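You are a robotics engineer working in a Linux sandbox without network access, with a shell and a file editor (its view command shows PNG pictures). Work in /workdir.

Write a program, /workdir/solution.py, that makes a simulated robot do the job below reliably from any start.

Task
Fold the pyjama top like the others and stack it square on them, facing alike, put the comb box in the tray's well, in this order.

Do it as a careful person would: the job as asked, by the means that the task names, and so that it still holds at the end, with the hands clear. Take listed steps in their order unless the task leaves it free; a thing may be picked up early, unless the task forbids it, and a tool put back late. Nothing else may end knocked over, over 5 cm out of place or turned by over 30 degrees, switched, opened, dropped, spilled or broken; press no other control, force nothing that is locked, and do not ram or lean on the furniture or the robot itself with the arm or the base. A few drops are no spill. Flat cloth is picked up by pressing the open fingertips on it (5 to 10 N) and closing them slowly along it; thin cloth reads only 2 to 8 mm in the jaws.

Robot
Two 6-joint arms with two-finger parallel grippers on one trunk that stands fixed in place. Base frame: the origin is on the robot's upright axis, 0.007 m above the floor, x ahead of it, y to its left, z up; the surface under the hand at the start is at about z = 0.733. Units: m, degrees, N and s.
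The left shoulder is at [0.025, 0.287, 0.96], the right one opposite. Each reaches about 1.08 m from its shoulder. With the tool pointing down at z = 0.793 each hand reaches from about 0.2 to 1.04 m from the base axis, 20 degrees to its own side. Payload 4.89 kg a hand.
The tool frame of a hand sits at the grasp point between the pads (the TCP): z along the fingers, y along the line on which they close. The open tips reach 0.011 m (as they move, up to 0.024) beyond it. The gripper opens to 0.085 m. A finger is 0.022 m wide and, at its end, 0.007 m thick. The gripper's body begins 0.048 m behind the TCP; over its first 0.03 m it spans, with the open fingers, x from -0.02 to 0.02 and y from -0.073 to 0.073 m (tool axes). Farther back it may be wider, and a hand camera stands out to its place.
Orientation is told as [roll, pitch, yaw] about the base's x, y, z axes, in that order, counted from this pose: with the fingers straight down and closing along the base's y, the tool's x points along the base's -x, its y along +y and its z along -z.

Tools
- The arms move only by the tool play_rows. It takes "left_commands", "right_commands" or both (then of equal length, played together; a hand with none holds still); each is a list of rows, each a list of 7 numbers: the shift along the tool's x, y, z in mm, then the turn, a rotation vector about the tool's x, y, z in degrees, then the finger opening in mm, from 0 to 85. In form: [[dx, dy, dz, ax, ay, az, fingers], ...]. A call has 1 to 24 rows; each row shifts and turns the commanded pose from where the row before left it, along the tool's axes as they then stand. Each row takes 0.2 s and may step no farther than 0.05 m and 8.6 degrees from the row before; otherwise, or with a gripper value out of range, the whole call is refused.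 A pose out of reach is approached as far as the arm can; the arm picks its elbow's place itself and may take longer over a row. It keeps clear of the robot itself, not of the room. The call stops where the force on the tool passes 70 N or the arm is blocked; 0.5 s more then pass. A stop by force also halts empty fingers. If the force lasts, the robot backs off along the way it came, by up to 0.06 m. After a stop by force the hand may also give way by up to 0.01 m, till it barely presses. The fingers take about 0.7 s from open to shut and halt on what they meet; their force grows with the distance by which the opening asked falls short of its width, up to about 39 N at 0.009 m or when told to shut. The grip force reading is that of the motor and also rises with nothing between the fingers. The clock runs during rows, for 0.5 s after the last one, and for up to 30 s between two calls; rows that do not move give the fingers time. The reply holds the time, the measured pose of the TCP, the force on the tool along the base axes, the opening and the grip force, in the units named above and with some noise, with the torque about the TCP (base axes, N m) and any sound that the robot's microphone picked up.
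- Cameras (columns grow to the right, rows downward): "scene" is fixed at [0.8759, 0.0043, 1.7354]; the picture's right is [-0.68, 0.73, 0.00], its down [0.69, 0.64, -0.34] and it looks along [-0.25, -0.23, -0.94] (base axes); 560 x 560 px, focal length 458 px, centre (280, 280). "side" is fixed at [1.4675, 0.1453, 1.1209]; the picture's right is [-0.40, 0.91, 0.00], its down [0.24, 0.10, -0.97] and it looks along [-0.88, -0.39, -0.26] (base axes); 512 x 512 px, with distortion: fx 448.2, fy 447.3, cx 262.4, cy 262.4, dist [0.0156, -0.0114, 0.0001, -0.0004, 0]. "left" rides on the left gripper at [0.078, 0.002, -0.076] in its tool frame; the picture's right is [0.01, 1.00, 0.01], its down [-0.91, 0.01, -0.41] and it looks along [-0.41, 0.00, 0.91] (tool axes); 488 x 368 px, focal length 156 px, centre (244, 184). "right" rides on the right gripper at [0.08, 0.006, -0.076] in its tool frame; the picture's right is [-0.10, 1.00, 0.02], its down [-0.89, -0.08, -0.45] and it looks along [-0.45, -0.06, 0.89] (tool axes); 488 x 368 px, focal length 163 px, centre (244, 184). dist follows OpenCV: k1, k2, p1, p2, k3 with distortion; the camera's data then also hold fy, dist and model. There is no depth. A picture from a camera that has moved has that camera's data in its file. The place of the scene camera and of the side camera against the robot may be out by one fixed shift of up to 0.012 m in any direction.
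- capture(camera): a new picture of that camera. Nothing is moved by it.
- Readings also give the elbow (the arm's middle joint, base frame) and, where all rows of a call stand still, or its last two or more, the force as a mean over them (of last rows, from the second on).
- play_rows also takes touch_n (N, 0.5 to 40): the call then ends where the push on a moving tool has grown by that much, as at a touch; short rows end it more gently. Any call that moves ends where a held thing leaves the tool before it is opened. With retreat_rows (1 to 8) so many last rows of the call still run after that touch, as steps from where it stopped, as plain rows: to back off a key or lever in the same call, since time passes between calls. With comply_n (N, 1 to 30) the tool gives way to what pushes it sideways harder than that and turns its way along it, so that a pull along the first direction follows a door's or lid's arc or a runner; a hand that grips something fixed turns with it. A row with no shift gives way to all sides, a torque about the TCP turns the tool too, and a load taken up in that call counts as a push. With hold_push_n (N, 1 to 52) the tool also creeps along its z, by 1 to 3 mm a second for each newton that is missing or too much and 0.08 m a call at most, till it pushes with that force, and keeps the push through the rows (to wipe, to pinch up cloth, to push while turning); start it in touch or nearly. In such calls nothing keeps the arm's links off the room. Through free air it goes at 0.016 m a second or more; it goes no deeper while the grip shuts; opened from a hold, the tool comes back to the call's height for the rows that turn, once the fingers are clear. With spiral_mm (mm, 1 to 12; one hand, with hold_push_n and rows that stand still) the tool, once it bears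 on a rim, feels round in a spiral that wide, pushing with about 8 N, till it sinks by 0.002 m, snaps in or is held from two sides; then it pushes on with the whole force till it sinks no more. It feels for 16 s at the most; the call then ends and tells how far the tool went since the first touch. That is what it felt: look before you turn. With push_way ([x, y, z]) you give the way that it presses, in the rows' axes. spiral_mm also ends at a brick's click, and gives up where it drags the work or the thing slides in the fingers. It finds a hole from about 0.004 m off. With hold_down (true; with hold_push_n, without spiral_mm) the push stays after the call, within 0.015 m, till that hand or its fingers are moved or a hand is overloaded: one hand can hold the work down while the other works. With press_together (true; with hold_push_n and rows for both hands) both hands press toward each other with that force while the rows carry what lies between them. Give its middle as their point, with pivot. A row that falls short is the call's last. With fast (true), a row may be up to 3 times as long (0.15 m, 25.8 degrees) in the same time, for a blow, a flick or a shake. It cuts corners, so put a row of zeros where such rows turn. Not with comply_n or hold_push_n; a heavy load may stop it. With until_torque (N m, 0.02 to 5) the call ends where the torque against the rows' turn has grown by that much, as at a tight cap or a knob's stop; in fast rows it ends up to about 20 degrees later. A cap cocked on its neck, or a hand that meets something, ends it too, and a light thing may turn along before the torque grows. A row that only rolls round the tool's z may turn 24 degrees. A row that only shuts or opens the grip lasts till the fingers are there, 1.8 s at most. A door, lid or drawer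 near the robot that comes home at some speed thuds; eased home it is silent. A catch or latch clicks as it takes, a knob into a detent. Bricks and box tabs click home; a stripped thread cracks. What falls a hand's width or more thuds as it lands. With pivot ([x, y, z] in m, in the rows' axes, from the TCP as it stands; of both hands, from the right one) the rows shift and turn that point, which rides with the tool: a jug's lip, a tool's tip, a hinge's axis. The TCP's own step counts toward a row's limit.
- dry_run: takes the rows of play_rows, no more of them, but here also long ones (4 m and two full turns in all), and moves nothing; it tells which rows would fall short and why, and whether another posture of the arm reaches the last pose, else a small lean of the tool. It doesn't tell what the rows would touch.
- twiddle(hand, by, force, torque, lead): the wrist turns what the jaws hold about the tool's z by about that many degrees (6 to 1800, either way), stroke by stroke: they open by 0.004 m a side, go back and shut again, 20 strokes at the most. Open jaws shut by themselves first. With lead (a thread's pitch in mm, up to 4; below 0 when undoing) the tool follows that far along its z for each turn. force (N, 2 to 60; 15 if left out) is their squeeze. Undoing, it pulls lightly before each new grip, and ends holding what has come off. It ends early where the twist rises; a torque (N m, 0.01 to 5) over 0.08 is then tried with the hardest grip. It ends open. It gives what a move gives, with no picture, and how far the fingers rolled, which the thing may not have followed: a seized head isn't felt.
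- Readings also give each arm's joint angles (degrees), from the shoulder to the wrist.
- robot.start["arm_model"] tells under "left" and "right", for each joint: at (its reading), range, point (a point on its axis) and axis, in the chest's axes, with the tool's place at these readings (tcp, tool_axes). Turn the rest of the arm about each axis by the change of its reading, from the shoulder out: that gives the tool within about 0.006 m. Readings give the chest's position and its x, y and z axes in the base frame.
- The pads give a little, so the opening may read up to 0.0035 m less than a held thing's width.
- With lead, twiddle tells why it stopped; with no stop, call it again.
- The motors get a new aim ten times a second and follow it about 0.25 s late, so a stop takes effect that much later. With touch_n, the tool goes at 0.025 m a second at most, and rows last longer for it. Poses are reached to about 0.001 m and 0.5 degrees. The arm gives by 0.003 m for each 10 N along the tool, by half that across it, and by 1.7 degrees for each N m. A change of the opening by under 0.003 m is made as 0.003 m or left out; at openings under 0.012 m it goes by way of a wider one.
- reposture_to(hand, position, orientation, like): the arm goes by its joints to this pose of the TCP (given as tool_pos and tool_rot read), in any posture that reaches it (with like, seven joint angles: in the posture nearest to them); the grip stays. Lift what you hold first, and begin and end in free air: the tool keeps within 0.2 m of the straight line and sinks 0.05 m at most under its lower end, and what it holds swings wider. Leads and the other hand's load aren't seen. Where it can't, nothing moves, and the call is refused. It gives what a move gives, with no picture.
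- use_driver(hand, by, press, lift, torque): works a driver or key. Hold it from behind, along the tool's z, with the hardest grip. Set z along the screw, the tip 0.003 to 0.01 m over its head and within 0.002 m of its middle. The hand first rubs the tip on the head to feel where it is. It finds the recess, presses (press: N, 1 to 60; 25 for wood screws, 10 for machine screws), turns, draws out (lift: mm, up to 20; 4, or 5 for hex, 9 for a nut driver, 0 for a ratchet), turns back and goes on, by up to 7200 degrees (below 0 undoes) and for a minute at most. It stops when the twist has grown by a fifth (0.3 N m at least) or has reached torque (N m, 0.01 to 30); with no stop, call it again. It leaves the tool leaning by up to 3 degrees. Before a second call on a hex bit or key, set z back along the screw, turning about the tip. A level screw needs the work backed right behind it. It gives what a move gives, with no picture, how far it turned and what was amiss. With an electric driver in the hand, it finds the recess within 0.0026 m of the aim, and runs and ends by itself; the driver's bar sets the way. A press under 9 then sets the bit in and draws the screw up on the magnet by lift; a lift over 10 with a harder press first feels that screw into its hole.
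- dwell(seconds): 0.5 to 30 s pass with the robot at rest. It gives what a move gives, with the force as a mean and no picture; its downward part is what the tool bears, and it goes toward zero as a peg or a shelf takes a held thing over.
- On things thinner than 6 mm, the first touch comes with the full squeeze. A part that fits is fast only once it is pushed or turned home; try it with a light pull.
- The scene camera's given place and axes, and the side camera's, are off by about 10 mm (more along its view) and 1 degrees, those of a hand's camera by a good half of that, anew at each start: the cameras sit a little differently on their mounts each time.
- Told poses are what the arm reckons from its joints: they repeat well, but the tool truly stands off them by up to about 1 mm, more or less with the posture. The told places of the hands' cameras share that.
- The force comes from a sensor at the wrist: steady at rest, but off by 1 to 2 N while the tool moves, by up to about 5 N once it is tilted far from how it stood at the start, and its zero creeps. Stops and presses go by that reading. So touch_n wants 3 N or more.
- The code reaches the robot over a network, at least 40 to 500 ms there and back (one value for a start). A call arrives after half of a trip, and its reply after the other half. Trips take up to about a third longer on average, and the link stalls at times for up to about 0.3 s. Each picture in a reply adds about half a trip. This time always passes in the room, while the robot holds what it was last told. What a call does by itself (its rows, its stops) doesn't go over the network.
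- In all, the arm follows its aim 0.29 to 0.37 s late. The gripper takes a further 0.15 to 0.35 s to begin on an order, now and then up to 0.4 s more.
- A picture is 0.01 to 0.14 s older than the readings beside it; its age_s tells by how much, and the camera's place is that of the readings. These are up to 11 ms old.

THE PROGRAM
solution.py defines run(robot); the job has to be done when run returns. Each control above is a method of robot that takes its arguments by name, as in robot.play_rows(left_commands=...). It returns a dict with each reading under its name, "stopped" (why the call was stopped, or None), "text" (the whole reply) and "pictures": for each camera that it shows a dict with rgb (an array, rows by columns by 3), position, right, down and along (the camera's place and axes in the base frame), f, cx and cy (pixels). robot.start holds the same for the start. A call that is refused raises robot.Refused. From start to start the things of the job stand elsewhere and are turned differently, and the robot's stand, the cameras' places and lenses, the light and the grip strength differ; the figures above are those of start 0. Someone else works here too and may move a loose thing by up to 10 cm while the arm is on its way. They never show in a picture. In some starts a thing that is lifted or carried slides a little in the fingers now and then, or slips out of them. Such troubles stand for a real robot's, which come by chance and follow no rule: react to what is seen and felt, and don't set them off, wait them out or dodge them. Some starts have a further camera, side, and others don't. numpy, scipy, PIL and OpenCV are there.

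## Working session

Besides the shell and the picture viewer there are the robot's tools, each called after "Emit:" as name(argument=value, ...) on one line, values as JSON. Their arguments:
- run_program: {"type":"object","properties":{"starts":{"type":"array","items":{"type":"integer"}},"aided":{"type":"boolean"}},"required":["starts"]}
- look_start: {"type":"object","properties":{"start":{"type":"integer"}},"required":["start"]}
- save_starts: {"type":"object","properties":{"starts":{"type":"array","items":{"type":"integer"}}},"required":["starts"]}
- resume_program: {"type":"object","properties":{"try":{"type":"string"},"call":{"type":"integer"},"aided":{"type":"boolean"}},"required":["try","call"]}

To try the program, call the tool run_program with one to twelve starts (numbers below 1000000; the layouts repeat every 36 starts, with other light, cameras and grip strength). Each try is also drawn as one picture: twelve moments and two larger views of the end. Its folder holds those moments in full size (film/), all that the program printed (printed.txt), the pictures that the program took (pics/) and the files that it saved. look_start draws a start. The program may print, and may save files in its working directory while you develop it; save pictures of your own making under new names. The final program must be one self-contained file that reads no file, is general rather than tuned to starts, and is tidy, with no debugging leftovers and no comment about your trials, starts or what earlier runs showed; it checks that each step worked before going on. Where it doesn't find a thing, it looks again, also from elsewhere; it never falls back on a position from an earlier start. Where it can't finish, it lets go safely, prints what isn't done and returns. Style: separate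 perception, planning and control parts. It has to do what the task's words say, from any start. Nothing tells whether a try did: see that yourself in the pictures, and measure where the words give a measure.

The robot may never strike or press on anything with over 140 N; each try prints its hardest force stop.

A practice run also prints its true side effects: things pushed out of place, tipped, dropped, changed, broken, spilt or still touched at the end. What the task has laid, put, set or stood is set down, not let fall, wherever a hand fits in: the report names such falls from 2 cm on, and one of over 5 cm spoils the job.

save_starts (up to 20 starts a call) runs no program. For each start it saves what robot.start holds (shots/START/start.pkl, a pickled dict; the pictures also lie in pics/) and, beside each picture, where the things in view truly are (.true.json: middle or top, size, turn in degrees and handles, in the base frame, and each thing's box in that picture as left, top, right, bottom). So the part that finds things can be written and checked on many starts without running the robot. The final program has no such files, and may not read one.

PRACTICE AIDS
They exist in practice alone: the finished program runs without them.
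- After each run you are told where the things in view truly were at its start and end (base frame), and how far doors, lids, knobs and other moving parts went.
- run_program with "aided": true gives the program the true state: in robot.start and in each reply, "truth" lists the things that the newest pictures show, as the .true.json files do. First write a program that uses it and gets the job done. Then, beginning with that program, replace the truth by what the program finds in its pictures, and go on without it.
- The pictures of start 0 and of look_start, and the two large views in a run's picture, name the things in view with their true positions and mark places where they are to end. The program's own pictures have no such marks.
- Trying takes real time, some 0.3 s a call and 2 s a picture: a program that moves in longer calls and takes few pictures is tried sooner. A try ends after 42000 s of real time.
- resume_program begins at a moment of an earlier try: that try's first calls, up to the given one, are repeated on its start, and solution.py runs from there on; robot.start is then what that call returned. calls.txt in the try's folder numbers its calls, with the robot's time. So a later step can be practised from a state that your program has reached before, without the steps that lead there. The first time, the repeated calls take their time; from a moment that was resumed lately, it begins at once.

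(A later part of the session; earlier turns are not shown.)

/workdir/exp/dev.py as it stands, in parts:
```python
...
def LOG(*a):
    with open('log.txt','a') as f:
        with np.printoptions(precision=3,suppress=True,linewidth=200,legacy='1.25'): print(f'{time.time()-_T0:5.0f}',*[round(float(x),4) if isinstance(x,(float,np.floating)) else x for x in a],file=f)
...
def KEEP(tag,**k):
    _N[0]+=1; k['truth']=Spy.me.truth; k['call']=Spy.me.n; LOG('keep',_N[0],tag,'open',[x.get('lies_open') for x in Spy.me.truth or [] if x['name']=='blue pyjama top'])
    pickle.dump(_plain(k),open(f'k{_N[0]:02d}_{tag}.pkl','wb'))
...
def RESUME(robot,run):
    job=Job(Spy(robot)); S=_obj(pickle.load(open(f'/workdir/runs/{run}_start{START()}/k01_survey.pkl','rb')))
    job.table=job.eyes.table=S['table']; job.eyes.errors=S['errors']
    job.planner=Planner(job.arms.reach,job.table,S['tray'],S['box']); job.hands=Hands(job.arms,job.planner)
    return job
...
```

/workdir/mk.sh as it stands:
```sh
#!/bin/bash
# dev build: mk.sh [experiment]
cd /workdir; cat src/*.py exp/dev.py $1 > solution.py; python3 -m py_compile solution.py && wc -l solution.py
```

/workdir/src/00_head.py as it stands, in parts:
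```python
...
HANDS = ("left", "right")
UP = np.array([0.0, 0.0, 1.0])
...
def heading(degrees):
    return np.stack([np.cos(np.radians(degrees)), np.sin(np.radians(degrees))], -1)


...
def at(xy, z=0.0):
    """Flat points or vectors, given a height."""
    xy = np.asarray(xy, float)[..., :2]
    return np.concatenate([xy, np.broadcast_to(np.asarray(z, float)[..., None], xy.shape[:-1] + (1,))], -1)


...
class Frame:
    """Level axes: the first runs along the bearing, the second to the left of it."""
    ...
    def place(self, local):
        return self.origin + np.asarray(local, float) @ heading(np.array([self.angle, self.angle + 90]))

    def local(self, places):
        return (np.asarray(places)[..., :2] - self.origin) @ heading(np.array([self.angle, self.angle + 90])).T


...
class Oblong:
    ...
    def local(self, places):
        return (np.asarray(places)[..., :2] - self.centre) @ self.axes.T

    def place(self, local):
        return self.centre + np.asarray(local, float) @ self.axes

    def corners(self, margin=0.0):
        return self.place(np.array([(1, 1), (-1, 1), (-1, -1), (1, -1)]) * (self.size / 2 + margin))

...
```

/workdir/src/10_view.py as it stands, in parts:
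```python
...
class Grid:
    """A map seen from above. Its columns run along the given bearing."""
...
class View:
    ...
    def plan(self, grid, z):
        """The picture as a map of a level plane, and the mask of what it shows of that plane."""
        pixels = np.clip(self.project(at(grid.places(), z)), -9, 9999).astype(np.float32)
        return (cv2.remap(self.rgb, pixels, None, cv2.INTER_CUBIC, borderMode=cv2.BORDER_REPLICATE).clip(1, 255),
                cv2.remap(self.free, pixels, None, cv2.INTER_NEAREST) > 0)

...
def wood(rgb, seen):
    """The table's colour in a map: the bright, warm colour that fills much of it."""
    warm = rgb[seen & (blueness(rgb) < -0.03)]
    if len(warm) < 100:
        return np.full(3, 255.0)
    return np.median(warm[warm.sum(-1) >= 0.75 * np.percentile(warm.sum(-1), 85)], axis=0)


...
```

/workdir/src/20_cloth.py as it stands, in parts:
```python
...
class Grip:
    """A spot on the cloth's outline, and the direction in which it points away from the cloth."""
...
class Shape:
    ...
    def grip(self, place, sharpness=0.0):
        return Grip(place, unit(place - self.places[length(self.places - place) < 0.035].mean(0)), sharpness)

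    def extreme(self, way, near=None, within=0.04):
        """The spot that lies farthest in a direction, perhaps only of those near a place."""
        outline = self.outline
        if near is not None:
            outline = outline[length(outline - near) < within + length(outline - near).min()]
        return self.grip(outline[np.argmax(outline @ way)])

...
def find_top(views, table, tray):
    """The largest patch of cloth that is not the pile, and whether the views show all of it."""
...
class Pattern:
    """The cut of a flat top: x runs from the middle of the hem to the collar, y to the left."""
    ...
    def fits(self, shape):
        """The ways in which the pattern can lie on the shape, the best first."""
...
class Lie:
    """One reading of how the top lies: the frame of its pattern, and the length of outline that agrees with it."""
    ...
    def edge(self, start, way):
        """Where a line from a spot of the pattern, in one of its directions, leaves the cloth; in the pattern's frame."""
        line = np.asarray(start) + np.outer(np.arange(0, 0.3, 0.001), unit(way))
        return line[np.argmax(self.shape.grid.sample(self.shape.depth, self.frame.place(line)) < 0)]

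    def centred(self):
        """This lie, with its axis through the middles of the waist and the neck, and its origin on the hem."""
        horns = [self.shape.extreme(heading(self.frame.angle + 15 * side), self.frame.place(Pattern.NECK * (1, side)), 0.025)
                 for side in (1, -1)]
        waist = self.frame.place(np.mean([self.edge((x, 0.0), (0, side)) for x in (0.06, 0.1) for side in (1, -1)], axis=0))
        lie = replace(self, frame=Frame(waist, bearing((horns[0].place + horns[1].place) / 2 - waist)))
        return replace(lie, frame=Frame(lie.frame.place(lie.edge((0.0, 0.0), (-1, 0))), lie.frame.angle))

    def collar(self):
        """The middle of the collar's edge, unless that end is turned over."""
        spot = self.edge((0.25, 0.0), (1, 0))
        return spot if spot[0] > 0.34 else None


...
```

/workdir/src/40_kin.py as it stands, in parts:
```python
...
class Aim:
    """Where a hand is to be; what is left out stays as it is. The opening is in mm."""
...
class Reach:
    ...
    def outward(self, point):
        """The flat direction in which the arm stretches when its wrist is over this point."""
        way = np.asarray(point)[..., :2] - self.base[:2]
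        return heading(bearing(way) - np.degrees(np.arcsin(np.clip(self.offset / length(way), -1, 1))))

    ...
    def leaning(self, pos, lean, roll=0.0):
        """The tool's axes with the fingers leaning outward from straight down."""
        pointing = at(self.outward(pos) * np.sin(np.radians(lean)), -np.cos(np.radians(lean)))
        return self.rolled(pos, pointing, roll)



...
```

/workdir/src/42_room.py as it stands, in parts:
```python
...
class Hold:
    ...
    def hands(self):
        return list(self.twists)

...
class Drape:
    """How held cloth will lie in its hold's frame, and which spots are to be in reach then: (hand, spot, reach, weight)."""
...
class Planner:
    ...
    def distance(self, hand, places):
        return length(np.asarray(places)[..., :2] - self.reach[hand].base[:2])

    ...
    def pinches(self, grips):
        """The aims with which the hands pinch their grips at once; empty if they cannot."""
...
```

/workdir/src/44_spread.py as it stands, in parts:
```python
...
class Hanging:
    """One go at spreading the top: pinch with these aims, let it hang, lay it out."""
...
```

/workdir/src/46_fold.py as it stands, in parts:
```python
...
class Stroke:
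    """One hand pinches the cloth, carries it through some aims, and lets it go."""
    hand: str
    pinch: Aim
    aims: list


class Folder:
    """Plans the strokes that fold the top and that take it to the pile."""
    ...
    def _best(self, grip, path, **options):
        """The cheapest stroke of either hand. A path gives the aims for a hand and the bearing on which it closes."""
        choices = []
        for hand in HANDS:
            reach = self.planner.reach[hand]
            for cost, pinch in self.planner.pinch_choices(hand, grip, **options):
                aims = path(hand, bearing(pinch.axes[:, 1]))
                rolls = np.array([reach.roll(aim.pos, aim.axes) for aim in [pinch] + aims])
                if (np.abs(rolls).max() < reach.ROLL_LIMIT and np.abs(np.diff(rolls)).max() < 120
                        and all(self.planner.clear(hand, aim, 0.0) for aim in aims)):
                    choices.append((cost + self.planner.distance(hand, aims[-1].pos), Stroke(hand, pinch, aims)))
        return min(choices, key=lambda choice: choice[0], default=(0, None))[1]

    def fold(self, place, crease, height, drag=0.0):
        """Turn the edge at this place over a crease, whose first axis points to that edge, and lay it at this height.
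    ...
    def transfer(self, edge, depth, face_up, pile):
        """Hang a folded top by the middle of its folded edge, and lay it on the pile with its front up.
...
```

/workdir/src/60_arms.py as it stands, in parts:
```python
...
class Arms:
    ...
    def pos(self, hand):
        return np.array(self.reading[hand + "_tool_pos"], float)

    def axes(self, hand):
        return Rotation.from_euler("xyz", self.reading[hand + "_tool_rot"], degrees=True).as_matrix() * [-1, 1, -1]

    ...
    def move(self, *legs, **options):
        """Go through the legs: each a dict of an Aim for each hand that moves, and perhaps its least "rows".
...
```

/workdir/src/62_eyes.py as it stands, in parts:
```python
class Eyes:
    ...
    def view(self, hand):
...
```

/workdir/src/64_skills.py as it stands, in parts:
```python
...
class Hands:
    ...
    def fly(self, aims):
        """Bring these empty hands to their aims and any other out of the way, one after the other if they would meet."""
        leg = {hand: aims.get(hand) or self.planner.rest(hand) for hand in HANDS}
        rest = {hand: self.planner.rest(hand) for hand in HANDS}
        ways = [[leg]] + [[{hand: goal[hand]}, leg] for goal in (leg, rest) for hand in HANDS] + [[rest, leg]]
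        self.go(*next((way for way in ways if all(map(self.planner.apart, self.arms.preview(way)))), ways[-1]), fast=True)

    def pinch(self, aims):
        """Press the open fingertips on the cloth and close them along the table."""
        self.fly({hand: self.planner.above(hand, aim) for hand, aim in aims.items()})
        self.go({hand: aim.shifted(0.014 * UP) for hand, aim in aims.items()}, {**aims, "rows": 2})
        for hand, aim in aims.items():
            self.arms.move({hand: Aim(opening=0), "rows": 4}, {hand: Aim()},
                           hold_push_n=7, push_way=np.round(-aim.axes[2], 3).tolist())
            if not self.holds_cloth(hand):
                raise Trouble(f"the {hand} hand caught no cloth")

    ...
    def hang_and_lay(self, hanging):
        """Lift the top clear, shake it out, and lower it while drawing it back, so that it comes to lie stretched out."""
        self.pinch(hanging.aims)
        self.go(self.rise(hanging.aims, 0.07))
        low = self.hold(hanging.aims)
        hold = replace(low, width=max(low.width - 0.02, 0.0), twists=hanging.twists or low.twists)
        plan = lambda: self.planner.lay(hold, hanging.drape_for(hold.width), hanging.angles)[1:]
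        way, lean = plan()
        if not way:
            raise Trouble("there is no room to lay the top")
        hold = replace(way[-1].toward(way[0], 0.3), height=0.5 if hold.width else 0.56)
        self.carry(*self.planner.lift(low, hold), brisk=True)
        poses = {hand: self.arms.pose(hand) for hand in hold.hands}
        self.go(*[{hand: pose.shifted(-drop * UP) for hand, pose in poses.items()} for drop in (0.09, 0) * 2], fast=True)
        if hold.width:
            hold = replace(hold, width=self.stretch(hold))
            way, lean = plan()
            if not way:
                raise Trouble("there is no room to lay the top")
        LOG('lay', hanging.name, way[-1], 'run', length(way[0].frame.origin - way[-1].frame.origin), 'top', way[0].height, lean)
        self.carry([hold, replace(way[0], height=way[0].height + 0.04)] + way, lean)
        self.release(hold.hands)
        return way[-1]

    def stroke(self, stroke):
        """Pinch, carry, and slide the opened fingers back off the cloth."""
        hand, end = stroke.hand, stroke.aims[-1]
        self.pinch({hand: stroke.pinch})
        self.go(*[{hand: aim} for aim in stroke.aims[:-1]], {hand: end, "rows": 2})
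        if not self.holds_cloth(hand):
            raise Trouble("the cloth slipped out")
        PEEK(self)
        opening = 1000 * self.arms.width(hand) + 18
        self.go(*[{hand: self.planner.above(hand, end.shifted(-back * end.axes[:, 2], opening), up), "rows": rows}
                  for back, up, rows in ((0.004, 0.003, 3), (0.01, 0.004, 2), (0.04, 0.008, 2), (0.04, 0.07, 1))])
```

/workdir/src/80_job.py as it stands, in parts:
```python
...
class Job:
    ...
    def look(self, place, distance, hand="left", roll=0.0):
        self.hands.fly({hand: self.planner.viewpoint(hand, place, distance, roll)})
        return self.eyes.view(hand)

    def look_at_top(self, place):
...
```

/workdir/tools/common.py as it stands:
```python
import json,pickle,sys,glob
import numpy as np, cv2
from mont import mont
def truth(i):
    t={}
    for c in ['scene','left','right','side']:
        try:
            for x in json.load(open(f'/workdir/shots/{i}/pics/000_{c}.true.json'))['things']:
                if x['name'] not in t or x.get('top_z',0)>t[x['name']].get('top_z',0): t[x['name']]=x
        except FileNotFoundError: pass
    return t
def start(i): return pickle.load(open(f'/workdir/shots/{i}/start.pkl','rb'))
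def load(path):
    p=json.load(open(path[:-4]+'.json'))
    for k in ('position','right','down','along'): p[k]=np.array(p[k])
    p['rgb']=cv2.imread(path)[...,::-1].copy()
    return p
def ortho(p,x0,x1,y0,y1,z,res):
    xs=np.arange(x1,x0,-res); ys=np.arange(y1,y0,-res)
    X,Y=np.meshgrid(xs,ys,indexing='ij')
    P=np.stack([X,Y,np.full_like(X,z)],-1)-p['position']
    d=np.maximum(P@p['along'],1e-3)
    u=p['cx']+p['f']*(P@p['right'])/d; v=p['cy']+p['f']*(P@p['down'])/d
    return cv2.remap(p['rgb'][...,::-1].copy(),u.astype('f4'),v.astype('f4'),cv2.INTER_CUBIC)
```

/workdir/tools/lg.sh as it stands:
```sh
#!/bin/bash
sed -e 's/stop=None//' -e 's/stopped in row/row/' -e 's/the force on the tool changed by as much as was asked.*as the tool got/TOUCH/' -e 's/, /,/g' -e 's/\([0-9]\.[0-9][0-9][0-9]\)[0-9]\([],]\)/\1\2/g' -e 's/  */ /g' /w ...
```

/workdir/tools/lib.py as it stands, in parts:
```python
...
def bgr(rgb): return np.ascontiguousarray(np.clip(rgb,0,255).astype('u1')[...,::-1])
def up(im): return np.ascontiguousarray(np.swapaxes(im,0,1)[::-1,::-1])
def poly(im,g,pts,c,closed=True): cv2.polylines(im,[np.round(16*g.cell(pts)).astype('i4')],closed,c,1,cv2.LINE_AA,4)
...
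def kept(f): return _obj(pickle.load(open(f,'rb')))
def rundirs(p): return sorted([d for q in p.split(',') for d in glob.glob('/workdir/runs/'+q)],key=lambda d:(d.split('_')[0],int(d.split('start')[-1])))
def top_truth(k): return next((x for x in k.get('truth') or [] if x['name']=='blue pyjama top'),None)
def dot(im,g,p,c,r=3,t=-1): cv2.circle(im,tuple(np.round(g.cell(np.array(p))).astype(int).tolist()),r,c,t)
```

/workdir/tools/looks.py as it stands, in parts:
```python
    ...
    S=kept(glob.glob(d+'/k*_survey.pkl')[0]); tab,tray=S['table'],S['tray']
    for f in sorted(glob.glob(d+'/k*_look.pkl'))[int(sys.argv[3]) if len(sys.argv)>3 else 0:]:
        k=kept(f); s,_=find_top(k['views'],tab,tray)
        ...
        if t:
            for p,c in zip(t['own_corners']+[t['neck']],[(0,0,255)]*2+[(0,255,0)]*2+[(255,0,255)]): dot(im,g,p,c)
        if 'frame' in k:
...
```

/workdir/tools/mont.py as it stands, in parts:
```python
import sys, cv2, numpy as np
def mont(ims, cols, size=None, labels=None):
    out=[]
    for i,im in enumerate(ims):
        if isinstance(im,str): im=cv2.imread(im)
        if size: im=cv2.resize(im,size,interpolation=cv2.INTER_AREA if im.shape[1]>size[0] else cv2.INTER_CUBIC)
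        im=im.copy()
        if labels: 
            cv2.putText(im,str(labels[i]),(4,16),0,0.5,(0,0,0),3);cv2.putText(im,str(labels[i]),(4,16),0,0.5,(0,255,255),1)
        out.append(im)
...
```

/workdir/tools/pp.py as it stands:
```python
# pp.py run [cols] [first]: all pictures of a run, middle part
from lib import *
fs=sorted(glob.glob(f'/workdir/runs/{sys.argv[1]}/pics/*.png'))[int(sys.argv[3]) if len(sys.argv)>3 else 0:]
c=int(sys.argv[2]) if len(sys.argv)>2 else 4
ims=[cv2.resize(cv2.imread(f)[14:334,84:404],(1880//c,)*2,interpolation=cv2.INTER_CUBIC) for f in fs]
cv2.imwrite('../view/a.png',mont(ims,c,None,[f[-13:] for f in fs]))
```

View /workdir/view/a.png

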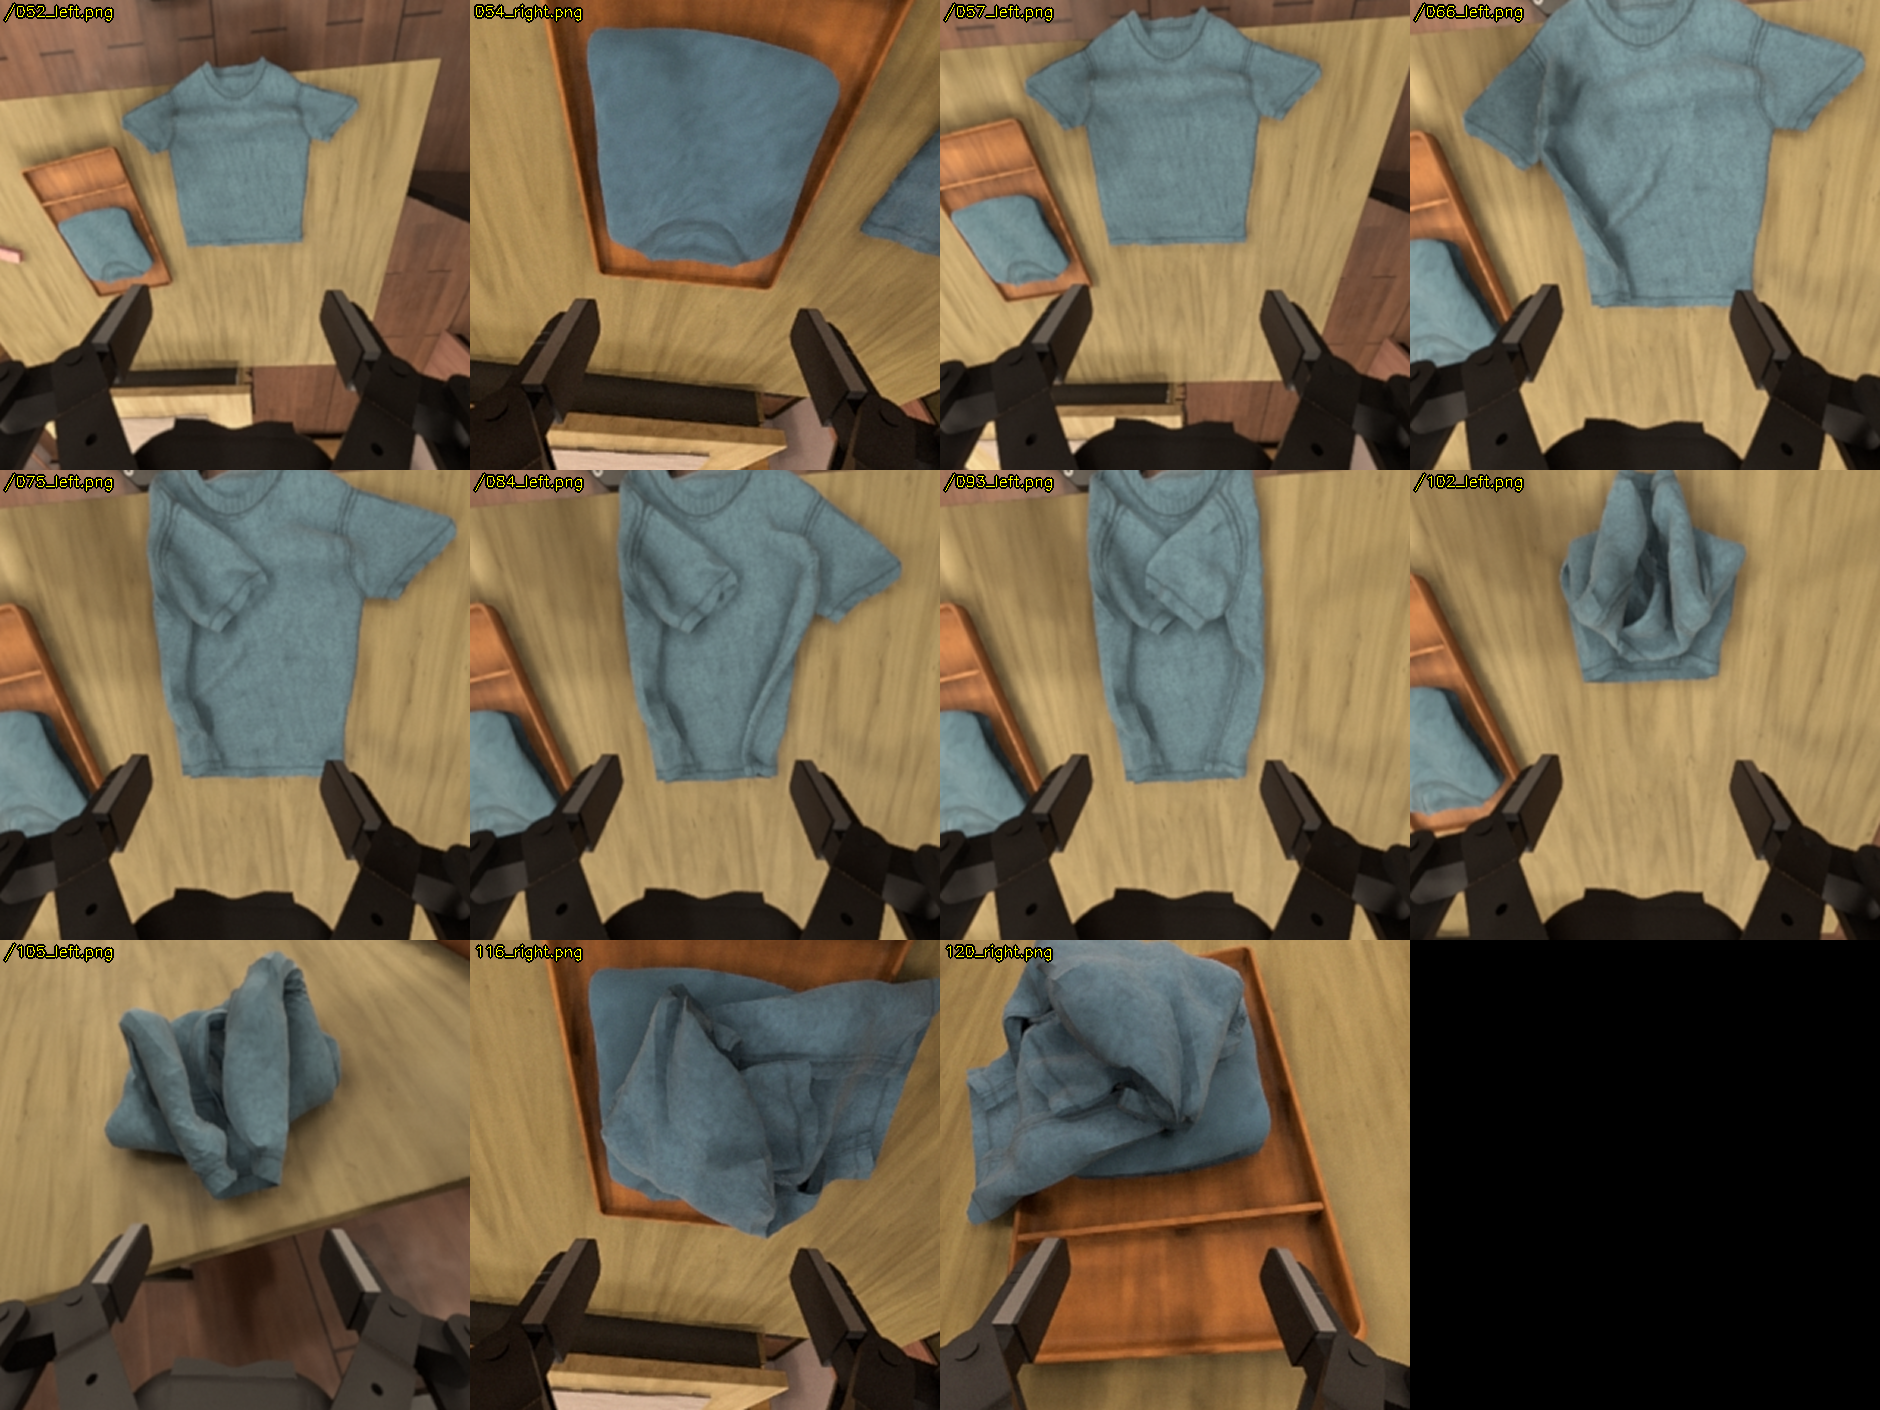

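```bash
cd /workdir/tools; cat > ortho.py <<'E'
# ortho.py run surveyrun cols [size]: looks as maps in the top's frame
from lib import *
PAT=Pattern(); cols=int(sys.argv[3]); ims=[];lab=[]
size=float(sys.argv[4]) if len(sys.argv)>4 else .46
for d in rundirs(sys.argv[1]):
    S=kept(f"/workdir/runs/{sys.argv[2]}_start{d.split('start')[1]}/k01_survey.pkl"); tab,tray=S['table'],S['tray']; fr=None
    for f in sorted(glob.glob(d+'/k*_look.pkl')+glob.glob(d+'/k*_pile.pkl')):
        k=kept(f); v=k['views'][-1]; t=top_truth(k)
        if 'pile' in f:
            p=tray.pile; g=Grid(p.centre,.3,.3*cols/1880,p.angle); im=bgr(v.plan(g,tab.z+.04)[0]*170/v.wood[1]); poly(im,g,replace(p,size=np.array([.18,.16])).corners(),(0,255,255))
            for x in k['truth']:
                if x['name']=='folded pyjama top':
                    for c in x['corners']: dot(im,g,c,(255,255,255))
        else:
            s,_=find_top(k['views'],tab,tray)
            fr=fr or PAT.fits(s)[0].centred().frame
            g=Grid(fr.place((.19,0)),size,size*cols/1880,fr.angle); im=bgr(v.plan(g,tab.z+.006)[0]*170/v.wood[1])
            poly(im,g,fr.place([(0,.08),(.38,.08),(.38,-.08),(0,-.08)]),(0,255,255))
        if t:
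            for p,c in zip(t['own_corners']+[t['neck']],[(0,0,255)]*2+[(0,255,0)]*2+[(255,0,255)]): dot(im,g,p,c)
        ims.append(cv2.resize(up(im),(1880//cols,)*2)); lab.append(f"{d.split('start')[1]}.{f.split('/k')[-1][:2]} h{t['top_z']-tab.z:.3f}" if t else '')
cv2.imwrite('../view/a.png',mont(ims,cols,None,lab))
E
python3 ortho.py 014_start21 013 4
```

```text
(no output)
```

View /workdir/view/a.png

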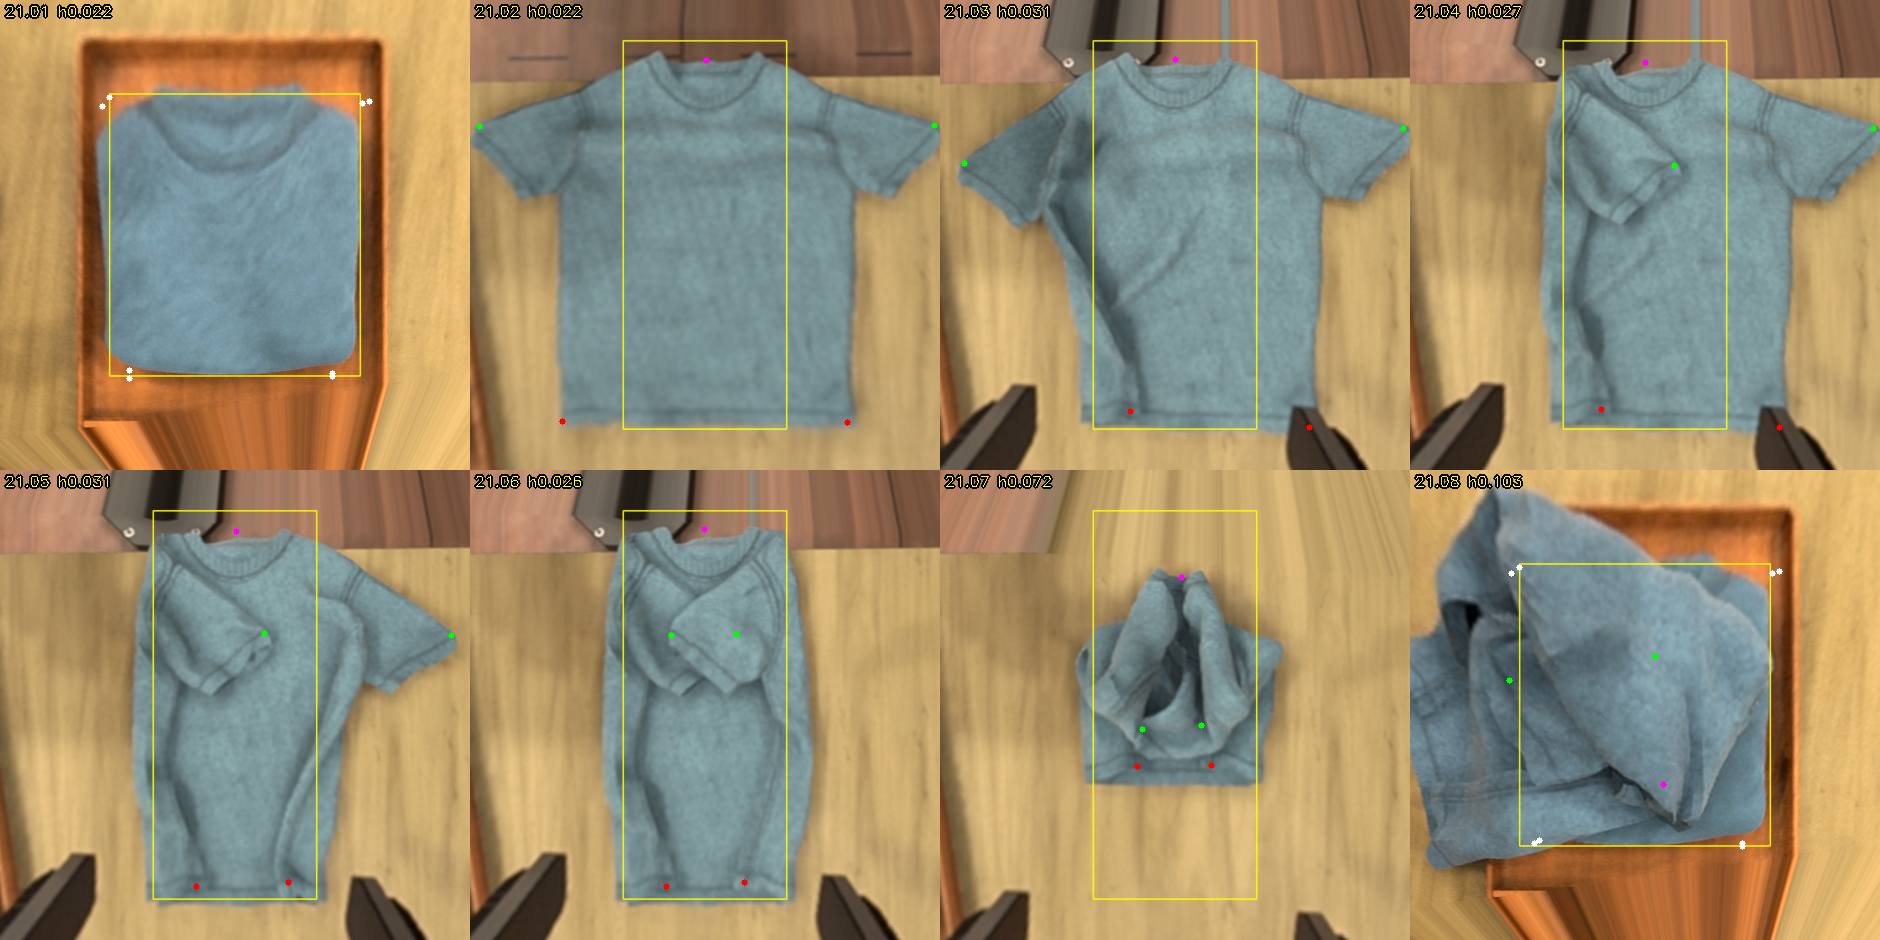

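```bash
cd /workdir; python3 - <<'E'
p='/workdir/src/64_skills.py'; s=open(p).read()
s=s.replace('''    def pinch(self, aims):
''','''    def pinch(self, aims, slide=None):
''').replace('''            self.arms.move({hand: Aim(opening=0), "rows": 4}, {hand: Aim()},''','''            self.arms.move({hand: Aim(self.arms.pos(hand) + (slide[hand] if slide else 0), opening=0), "rows": 5}, {hand: Aim()},''')
s=s.replace("self.pinch({hand: stroke.pinch})","self.pinch({hand: stroke.pinch}, {hand: stroke.slide})")
s=s.replace("self.pinch(hanging.aims)","self.pinch(hanging.aims, getattr(hanging,'slide',None))")
open(p,'w').write(s)
p='/workdir/src/46_fold.py'; s=open(p).read()
s=s.replace("    aims: list\n","    aims: list\n    slide: object\n").replace("Stroke(hand, pinch, aims)","Stroke(hand, pinch, aims, -pinch.opening / 2000 * pinch.axes[:, 1] * np.sign(pinch.axes[:2, 1] @ grip.outward))")
open(p,'w').write(s)
E
cat >> exp/dev.py <<'E'
def SNAP(job,place,d=.33):
    v=job.look(place,d); KEEP('look',views=[v])
    return find_top([v],job.table,job.planner.tray)[0]
def SIDE(job,place,hand='left',z=0):
    r=job.arms.reach[hand]; p=at(place-.14*r.outward(place),job.table.z+.05+z)
    job.hands.fly({hand:Aim(p+.1*UP,r.leaning(p,60,90),85)}); job.arms.move({hand:Aim(p)},fast=True); job.eyes.view(hand)
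    job.arms.move({hand:Aim(p+.1*UP)},fast=True)
E
cat > exp/e12.py <<'E'

def run(robot):
    job=RESUME(robot,'013'); F=Folder(job.planner); pile=job.planner.tray.pile
    hand=min(HANDS,key=lambda h:job.planner.distance(h,pile.centre))
    lie=job.pattern.fits(job.look_at_top(np.array([.8,.2])))[0].centred(); f=lie.frame
    grips={h:Grip(f.place(lie.edge((.25,s*.13),(1,0))),heading(f.angle+s*15)) for h,s in zip(HANDS,(-1,1))}
    fr=Frame(np.array([.32,0]),180)
    hg=Hanging('shoulders',job.planner.pinches(grips),Drape(cv2.convexHull(fr.local(Pattern.OUTLINE).astype('f4'))[:,0],[('left',(.32,y),.98,1.) for y in(.14,-.14)]))
    hg.slide={h:at(-.015*g.outward) for h,g in grips.items()}
    w=job.hands.hang_and_lay(hg)
    lie=job.pattern.fits(job.look_at_top(w.frame.place((.13,0))))[0].centred(); f=lie.frame; LOG(f,lie.collar())
    for side,x,c in ((1,.10,.5),(-1,.13,.25)):
        crease=Frame(f.place((0,side*.075)),f.angle+90*side)
        job.hands.stroke(F.fold(f.place(lie.edge((x,0),(0,side))),crease,.012))
        s=SNAP(job,f.place((.19,0))); lie=replace(lie,shape=s)
        tip=f.local(s.extreme(heading(f.angle+80*side),f.place((.26,side*.2)),.04).place)
        job.hands.stroke(F.fold(f.place(lie.edge((tip[0]-.075*(1-c),0),(0,side))),crease,.016))
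        s=SNAP(job,f.place((.19,0))); lie=replace(lie,shape=s)
    hem,neck=lie.edge((.1,0),(-1,0)),lie.edge((.25,0),(1,0))
    up=job.planner.distance('left',f.place(neck))<job.planner.distance('left',f.place(hem))
    near,far=(neck,hem) if up else (hem,neck)
    crease=Frame(f.place((hem+neck)/2),f.angle+(0 if up else 180))
    drag=np.clip(job.planner.distance('left',f.place(far))-.8,0,.15); LOG('drag',drag,hem,neck)
    job.hands.stroke(F.fold(f.place(near),crease,.024,drag))
    s=SNAP(job,crease.place((drag-.09,0)))
    SIDE(job,s.centre)
    lie=Lie(s,Frame(s.centre,crease.angle+180),1)
    a,b=lie.edge((0,0),(-1,0)),lie.edge((0,0),(1,0)); LOG(a,b)
    job.hands.stroke(F.transfer(Frame(lie.frame.place(a),lie.frame.angle),b[0]-a[0],up,pile))
    KEEP('pile',views=[job.look(pile.centre,.3,hand)])
    SIDE(job,pile.centre,hand,.03)
E
./mk.sh exp/e12.py; sed -i 's/fr=fr or PAT.fits(s)\[0\].centred().frame/L=PAT.fits(s)[0]; fr=L.centred().frame if fr is None or s.area>.106 and L.score>.9 else fr/' tools/ortho.py
```

```text
1492 solution.py
```

Emit:
resume_program(try="013_start21", call=41, aided=true)

```text
start 21: the program crashed; ended at 172 s after 53 calls; force stops 0; side effects: none; picture: runs/015_start21/film.png
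truly, at the start (base frame, m): blue pyjama top middle [0.838, 0.066, 0.765], its own corners (two of the hem, then the upper outer ends) [[0.878, 0.123, 0.745], [0.831, 0.089, 0.759], [0.763, 0.145, 0.747], [0.825, -0.026, 0.745]], the middle of its top edge [0.723, 0.011, 0.752], 25% lying open; comb box middle [0.898, -0.448, 0.753], turned -113.0 degrees; tray's well top [0.742, -0.162, 0.749], turned -84.0 degrees; bamboo tray middle [0.878, -0.148, 0.754], turned -84.0 degrees
truly, at the end (base frame, m): blue pyjama top middle [0.864, 0.254, 0.76], its own corners (two of the hem, then the upper outer ends) [[0.829, 0.129, 0.769], [0.987, 0.168, 0.756], [0.972, 0.356, 0.755], [0.861, 0.295, 0.748]], the middle of its top edge [0.862, 0.169, 0.759], 35% lying open; comb box middle [0.898, -0.448, 0.753], turned -113.0 degrees; tray's well top [0.742, -0.162, 0.749], turned -84.0 degrees; folded pyjama top middle [0.912, -0.143, 0.778]; bamboo tray middle [0.878, -0.148, 0.754], turned -84.0 degrees; folded pyjama top middle [0.915, -0.145, 0.758]
Traceback (most recent call last):
  File "solution.py", line 1490, in run
    job.hands.stroke(F.transfer(Frame(lie.frame.place(a),lie.frame.angle),b[0]-a[0],up,pile))
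    ~~~~~~~~~~~~~~~~^^^^^^^^^^^^^^^^^^^^^^^^^^^^^^^^^^^^^^^^^^^^^^^^^^^^^^^^^^^^^^^^^^^^^^^^^
  File "solution.py", line 1338, in stroke
    hand, end = stroke.hand, stroke.aims[-1]
                ^^^^^^^^^^^
AttributeError: 'NoneType' object has no attribute 'hand'
```

```bash
cd /workdir/tools; python3 pp.py 015_start21 4 1; ./lg.sh 015_start21 | cut -c1-230 | grep -v keep | head -30
```

```text
 1 #1 t=72.5 l:[0.800,0.199,1.116][-0.3,0.4,-6.4] F[1.0,0.4,-0.2] w0.0851 g0.0 r:[0.609,-0.420,1.023][-0.1,-10.2,-14.3] F[1.0,-0.7,0.5] w0.0264 g0.0
 3 #3 t=75.7 l:[0.639,0.328,0.856][-0.1,-0.1,71.3] F[0.3,0.4,0.1] w0.0304 g0.0 r:[0.619,0.072,0.859][0.1,-0.2,101.6] F[0.2,-0.5,-0.5] w0.0293 g0.0
 8 #4 t=77.3 l:[0.638,0.326,0.768][-0.2,-0.1,71.3] F[0.3,0.2,2.0] w0.0304 g0.3 r:[0.622,0.072,0.768][0.0,-0.2,101.6] F[-0.5,-0.2,2.8] w0.0293 g0.0
 24 #5 t=79.3 l:[0.652,0.321,0.769][-0.2,-0.2,71.2] F[-2.2,1.4,6.5] w0.004 g4.1 r:[0.622,0.072,0.768][-0.1,-0.2,101.6] F[-0.4,-0.7,3.9] w0.0293 g0.1
 41 #6 t=81.3 l:[0.652,0.321,0.769][-0.2,-0.2,71.2] F[-2.0,1.6,6.6] w0.004 g4.2 r:[0.637,0.075,0.769][0.0,0.0,101.6] F[-2.0,-0.6,8.7] w0.0029 g33.8
 59 #7 t=83.5 l:[0.653,0.322,0.836][-0.1,-0.1,71.3] F[0.1,0.4,-0.7] w0.004 g4.6 r:[0.636,0.076,0.835][0.2,0.1,101.6] F[0.7,-1.0,0.0] w0.0029 g33.9
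 81 #8 t=86.2 l:[0.831,0.401,1.264][-41.2,-31.2,67.4] F[-1.1,0.8,1.8] w0.0035 g4.0 r:[0.752,0.180,1.264][-44.1,-27.2,96.9] F[0.0,-1.4,-1.0] w0.0029 g33.8
 91 #9 t=87.8 l:[0.831,0.401,1.264][-41.1,-31.1,67.3] F[-1.3,0.2,1.2] w0.0035 g3.9 r:[0.752,0.180,1.263][-44.0,-27.2,96.8] F[0.5,-0.2,-1.2] w0.0029 g34.1
 105 #10 t=89.8 stop=row 1 (left hand): TOUCH l:[0.839,0.421,1.265][-40.5,-32.0,67.5] F[-1.6,-0.3,1.5] w0.0035 g4.1 r:[0.744,0.159,1.263][-44.3,-26.4,96.5] F[1.6,1.5,-1.3] w0.0029 g33.8
 105 lay shoulders Hold(frame=Frame(origin=array([0.836,0.39 ]),angle=-85),width=0.2583740275667737,z=0.7433704027331374,height=0.015,twists={'left': 75.37687442928656,'right': 105.64459819434936}) run 0.35 top 0.36 0.0
 159 #11 t=95.8 l:[0.968,0.401,0.782][1.5,-4.9,-9.6] F[0.2,0.1,0.7] w0.0035 g4.4 r:[0.704,0.370,0.783][17.3,-35.3,14.8] F[0.7,-0.9,-0.4] w0.0029 g33.9
 170 #12 t=98.0 l:[0.968,0.401,0.881][1.6,-4.9,-9.6] F[0.6,0.5,-0.3] w0.0264 g0.1 r:[0.704,0.369,0.882][17.2,-35.4,14.9] F[-0.6,-0.3,-0.8] w0.0264 g0.1
 172 #13 t=101.1 l:[0.816,0.262,1.116][-0.1,-5.2,-1.8] F[0.3,-0.1,0.1] w0.0851 g0.1 r:[0.611,-0.42,1.022][0.1,-10.0,-13.9] F[0.6,0.0,0.0] w0.0264 g0.2
 173 Frame(origin=array([0.862,0.065]),angle=94.48832442033701) [0.376 0. ]
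 174 #15 t=103.0 l:[0.716,0.154,0.857][-0.1,0.4,-85.8] F[0.9,0.2,0.3] w0.0299 g0.0 r:[0.610,-0.420,1.023][0.1,-10.0,-13.9] F[0.5,-0.7,0.4] w0.0264 g0.0
 178 #16 t=104.8 l:[0.717,0.153,0.768][0.1,-0.3,-85.2] F[-0.3,1.0,4.4] w0.0299 g0.1 r:[0.610,-0.420,1.023][0.1,-10.0,-13.9] F[0.5,-0.1,1.0] w0.0264 g0.0
 189 #17 t=106.8 l:[0.732,0.154,0.769][0.0,-0.3,-85.2] F[-1.7,0.1,6.2] w0.0024 g33.6 r:[0.61,-0.420,1.023][0.1,-10.0,-13.9] F[0.5,0.0,1.0] w0.0264 g0.1
 213 #18 t=110.1 l:[0.827,0.158,0.774][-22.6,-3.8,-85.8] F[0.5,0.3,-0.2] w0.0024 g33.8 r:[0.610,-0.420,1.023][0.1,-10.0,-13.9] F[0.6,-0.1,0.3] w0.0264 g0.0
 225 #19 t=112.8 l:[0.819,0.168,0.885][-22.6,-4.0,-85.2] F[1.0,-0.5,-0.3] w0.02 g0.1 r:[0.610,-0.420,1.023][0.1,-10.0,-13.9] F[0.1,0.3,0.4] w0.0264 g0.0
 227 #20 t=114.6 l:[0.869,0.253,0.997][-0.1,-0.1,-2.2] F[0.4,0.2,-0.2] w0.0851 g0.0 r:[0.610,-0.42,1.023][0.1,-10.0,-14.4] F[0.5,0.4,0.5] w0.0264 g0.1
 229 #22 t=116.5 l:[0.673,0.278,0.857][0.1,0.1,-85.7] F[0.4,0.2,0.1] w0.0299 g0.0 r:[0.609,-0.419,1.023][0.2,-10.0,-14.4] F[1.1,-0.1,0.5] w0.0264 g0.1
 235 #23 t=118.1 l:[0.675,0.277,0.769][0.0,0.2,-85.6] F[-0.1,0.6,3.7] w0.0299 g0.1 r:[0.609,-0.419,1.023][0.1,-10.0,-14.4] F[1.0,-0.2,0.7] w0.0264 g0.1
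 252 #24 t=120.1 l:[0.689,0.278,0.769][0.0,0.0,-85.7] F[-0.7,0.1,7.5] w0.0024 g33.4 r:[0.609,-0.419,1.023][0.1,-10.0,-14.4] F[1.1,-0.5,0.6] w0.0264 g0.0
 273 #25 t=122.9 l:[0.851,0.291,0.777][-22.2,-1.2,-85.2] F[0.5,0.0,0.1] w0.0024 g33.7 r:[0.609,-0.419,1.023][0.1,-10.0,-14.4] F[1.5,-0.5,0.0] w0.0264 g0.1
 285 #26 t=125.5 l:[0.843,0.292,0.889][-22.0,-1.2,-85.7] F[0.0,0.1,-0.4] w0.0205 g0.1 r:[0.609,-0.419,1.023][0.1,-10.0,-14.4] F[0.9,-0.5,0.4] w0.0264 g0.0
 286 #27 t=127.1 l:[0.868,0.253,0.997][0.1,0.0,-2.2] F[0.6,0.8,0.0] w0.0851 g0.0 r:[0.609,-0.419,1.023][-0.2,-9.6,-13.8] F[1.0,-0.4,0.1] w0.0264 g0.0
 288 #29 t=128.8 l:[0.989,0.205,0.86][-0.4,-25.1,-70.3] F[1.0,0.8,-0.4] w0.0297 g0.1 r:[0.61,-0.420,1.022][0.1,-10.0,-13.9] F[0.6,0.4,0.6] w0.0264 g0.1
 292 #30 t=130.4 l:[0.991,0.205,0.770][0.4,-25.3,-70.6] F[1.5,0.5,2.7] w0.0297 g0.0 r:[0.609,-0.420,1.022][0.1,-10.0,-13.9] F[0.3,0.3,0.3] w0.0264 g0.0
 309 #31 t=132.4 l:[0.978,0.201,0.770][0.6,-25.1,-70.7] F[3.1,1.7,6.2] w0.0015 g33.9 r:[0.609,-0.420,1.022][0.1,-10.0,-13.9] F[0.1,0.3,0.4] w0.0264 g0.1
 336 #32 t=135.4 l:[0.869,0.205,0.772][38.1,12.2,-100.6] F[-0.2,1.0,1.8] w0.0011 g34.4 r:[0.610,-0.420,1.022][0.1,-10.0,-13.9] F[0.8,-0.3,0.8] w0.0264 g0.1
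```

View /workdir/view/a.png

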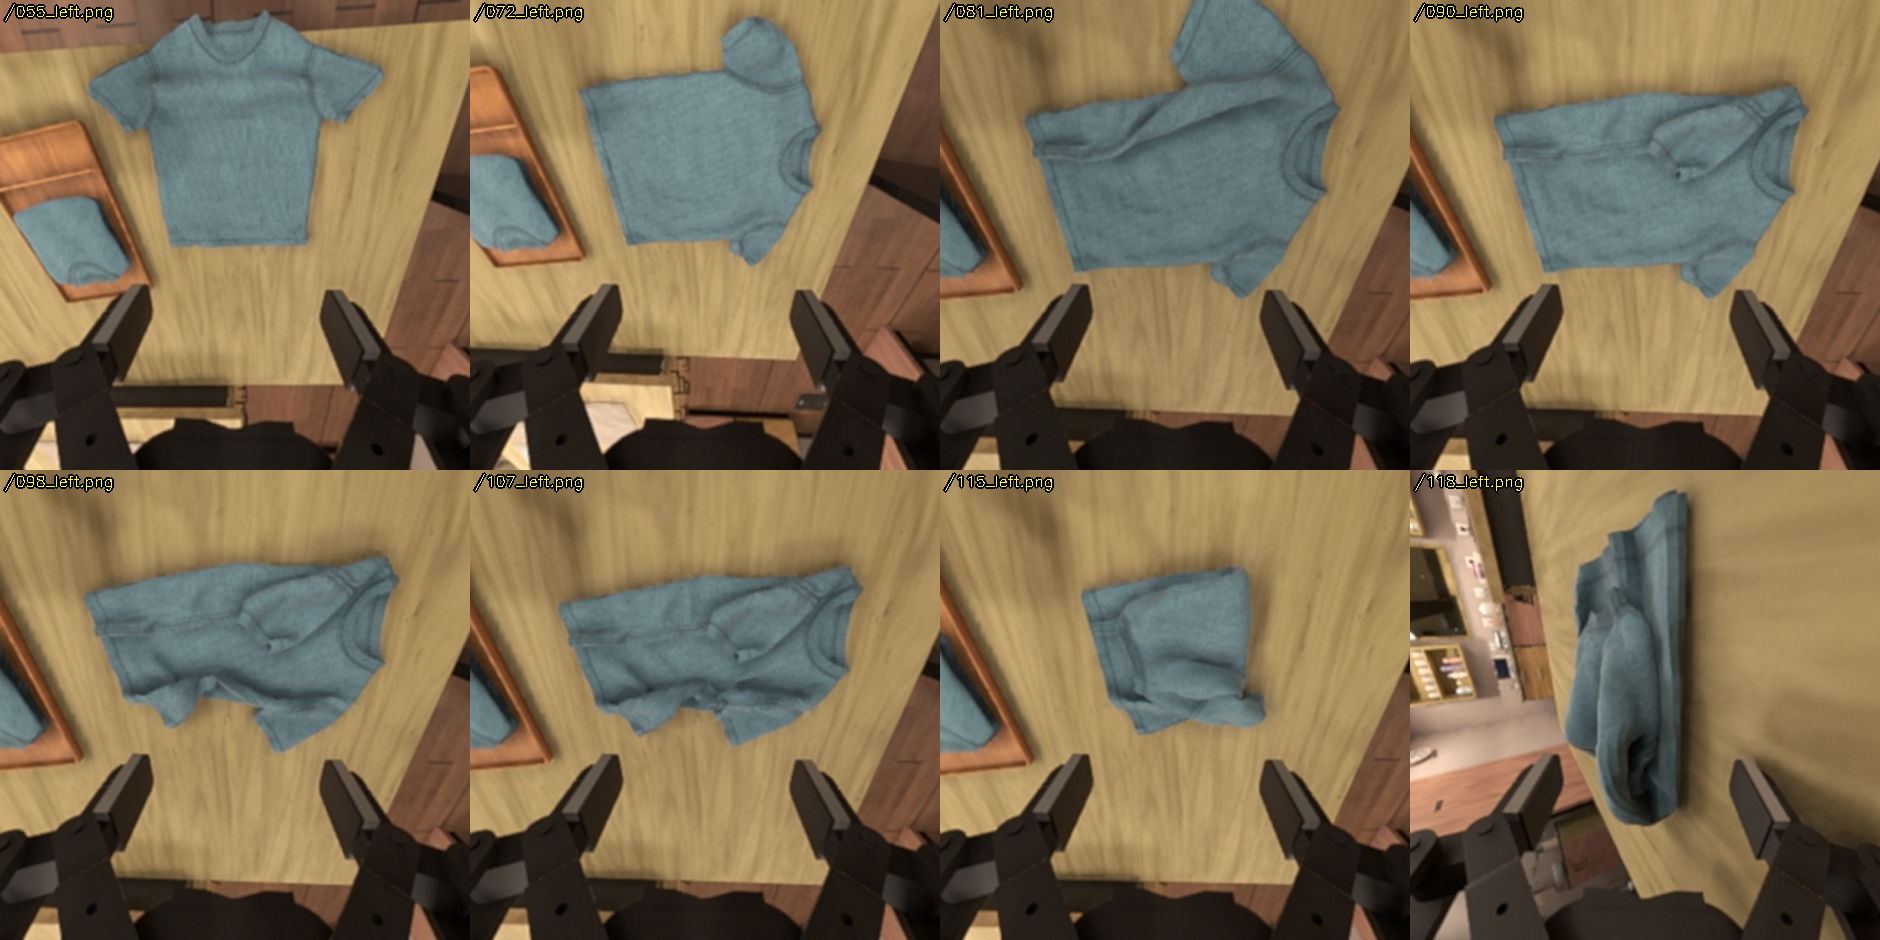

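```bash
cd /workdir/tools; cat common.py
python3 -c "
import pickle; T=pickle.load(open('tables.pkl','rb')); print(type(T),T[0])"
```

```text
import json,pickle,sys,glob
import numpy as np, cv2
from mont import mont
def truth(i):
    t={}
    for c in ['scene','left','right','side']:
        try:
            for x in json.load(open(f'/workdir/shots/{i}/pics/000_{c}.true.json'))['things']:
                if x['name'] not in t or x.get('top_z',0)>t[x['name']].get('top_z',0): t[x['name']]=x
        except FileNotFoundError: pass
    return t
def start(i): return pickle.load(open(f'/workdir/shots/{i}/start.pkl','rb'))
def load(path):
    p=json.load(open(path[:-4]+'.json'))
    for k in ('position','right','down','along'): p[k]=np.array(p[k])
    p['rgb']=cv2.imread(path)[...,::-1].copy()
    return p
def ortho(p,x0,x1,y0,y1,z,res):
    xs=np.arange(x1,x0,-res); ys=np.arange(y1,y0,-res)
    X,Y=np.meshgrid(xs,ys,indexing='ij')
    P=np.stack([X,Y,np.full_like(X,z)],-1)-p['position']
    d=np.maximum(P@p['along'],1e-3)
    u=p['cx']+p['f']*(P@p['right'])/d; v=p['cy']+p['f']*(P@p['down'])/d
    return cv2.remap(p['rgb'][...,::-1].copy(),u.astype('f4'),v.astype('f4'),cv2.INTER_CUBIC)
<class 'dict'> {'ang': np.float64(-0.07853981633974483), 'front': np.float64(0.5860000000000001), 'left': np.float64(0.5680000000000003), 'right': np.float64(0.8000000000000005), 'z': 0.733, 'tray': array([[ 1.04023547, -0.13897301],
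       [ 1.01940525, -0.37706355],
       [ 0.6707371 , -0.34655904],
       [ 0.69156732, -0.1084685 ]])}
```

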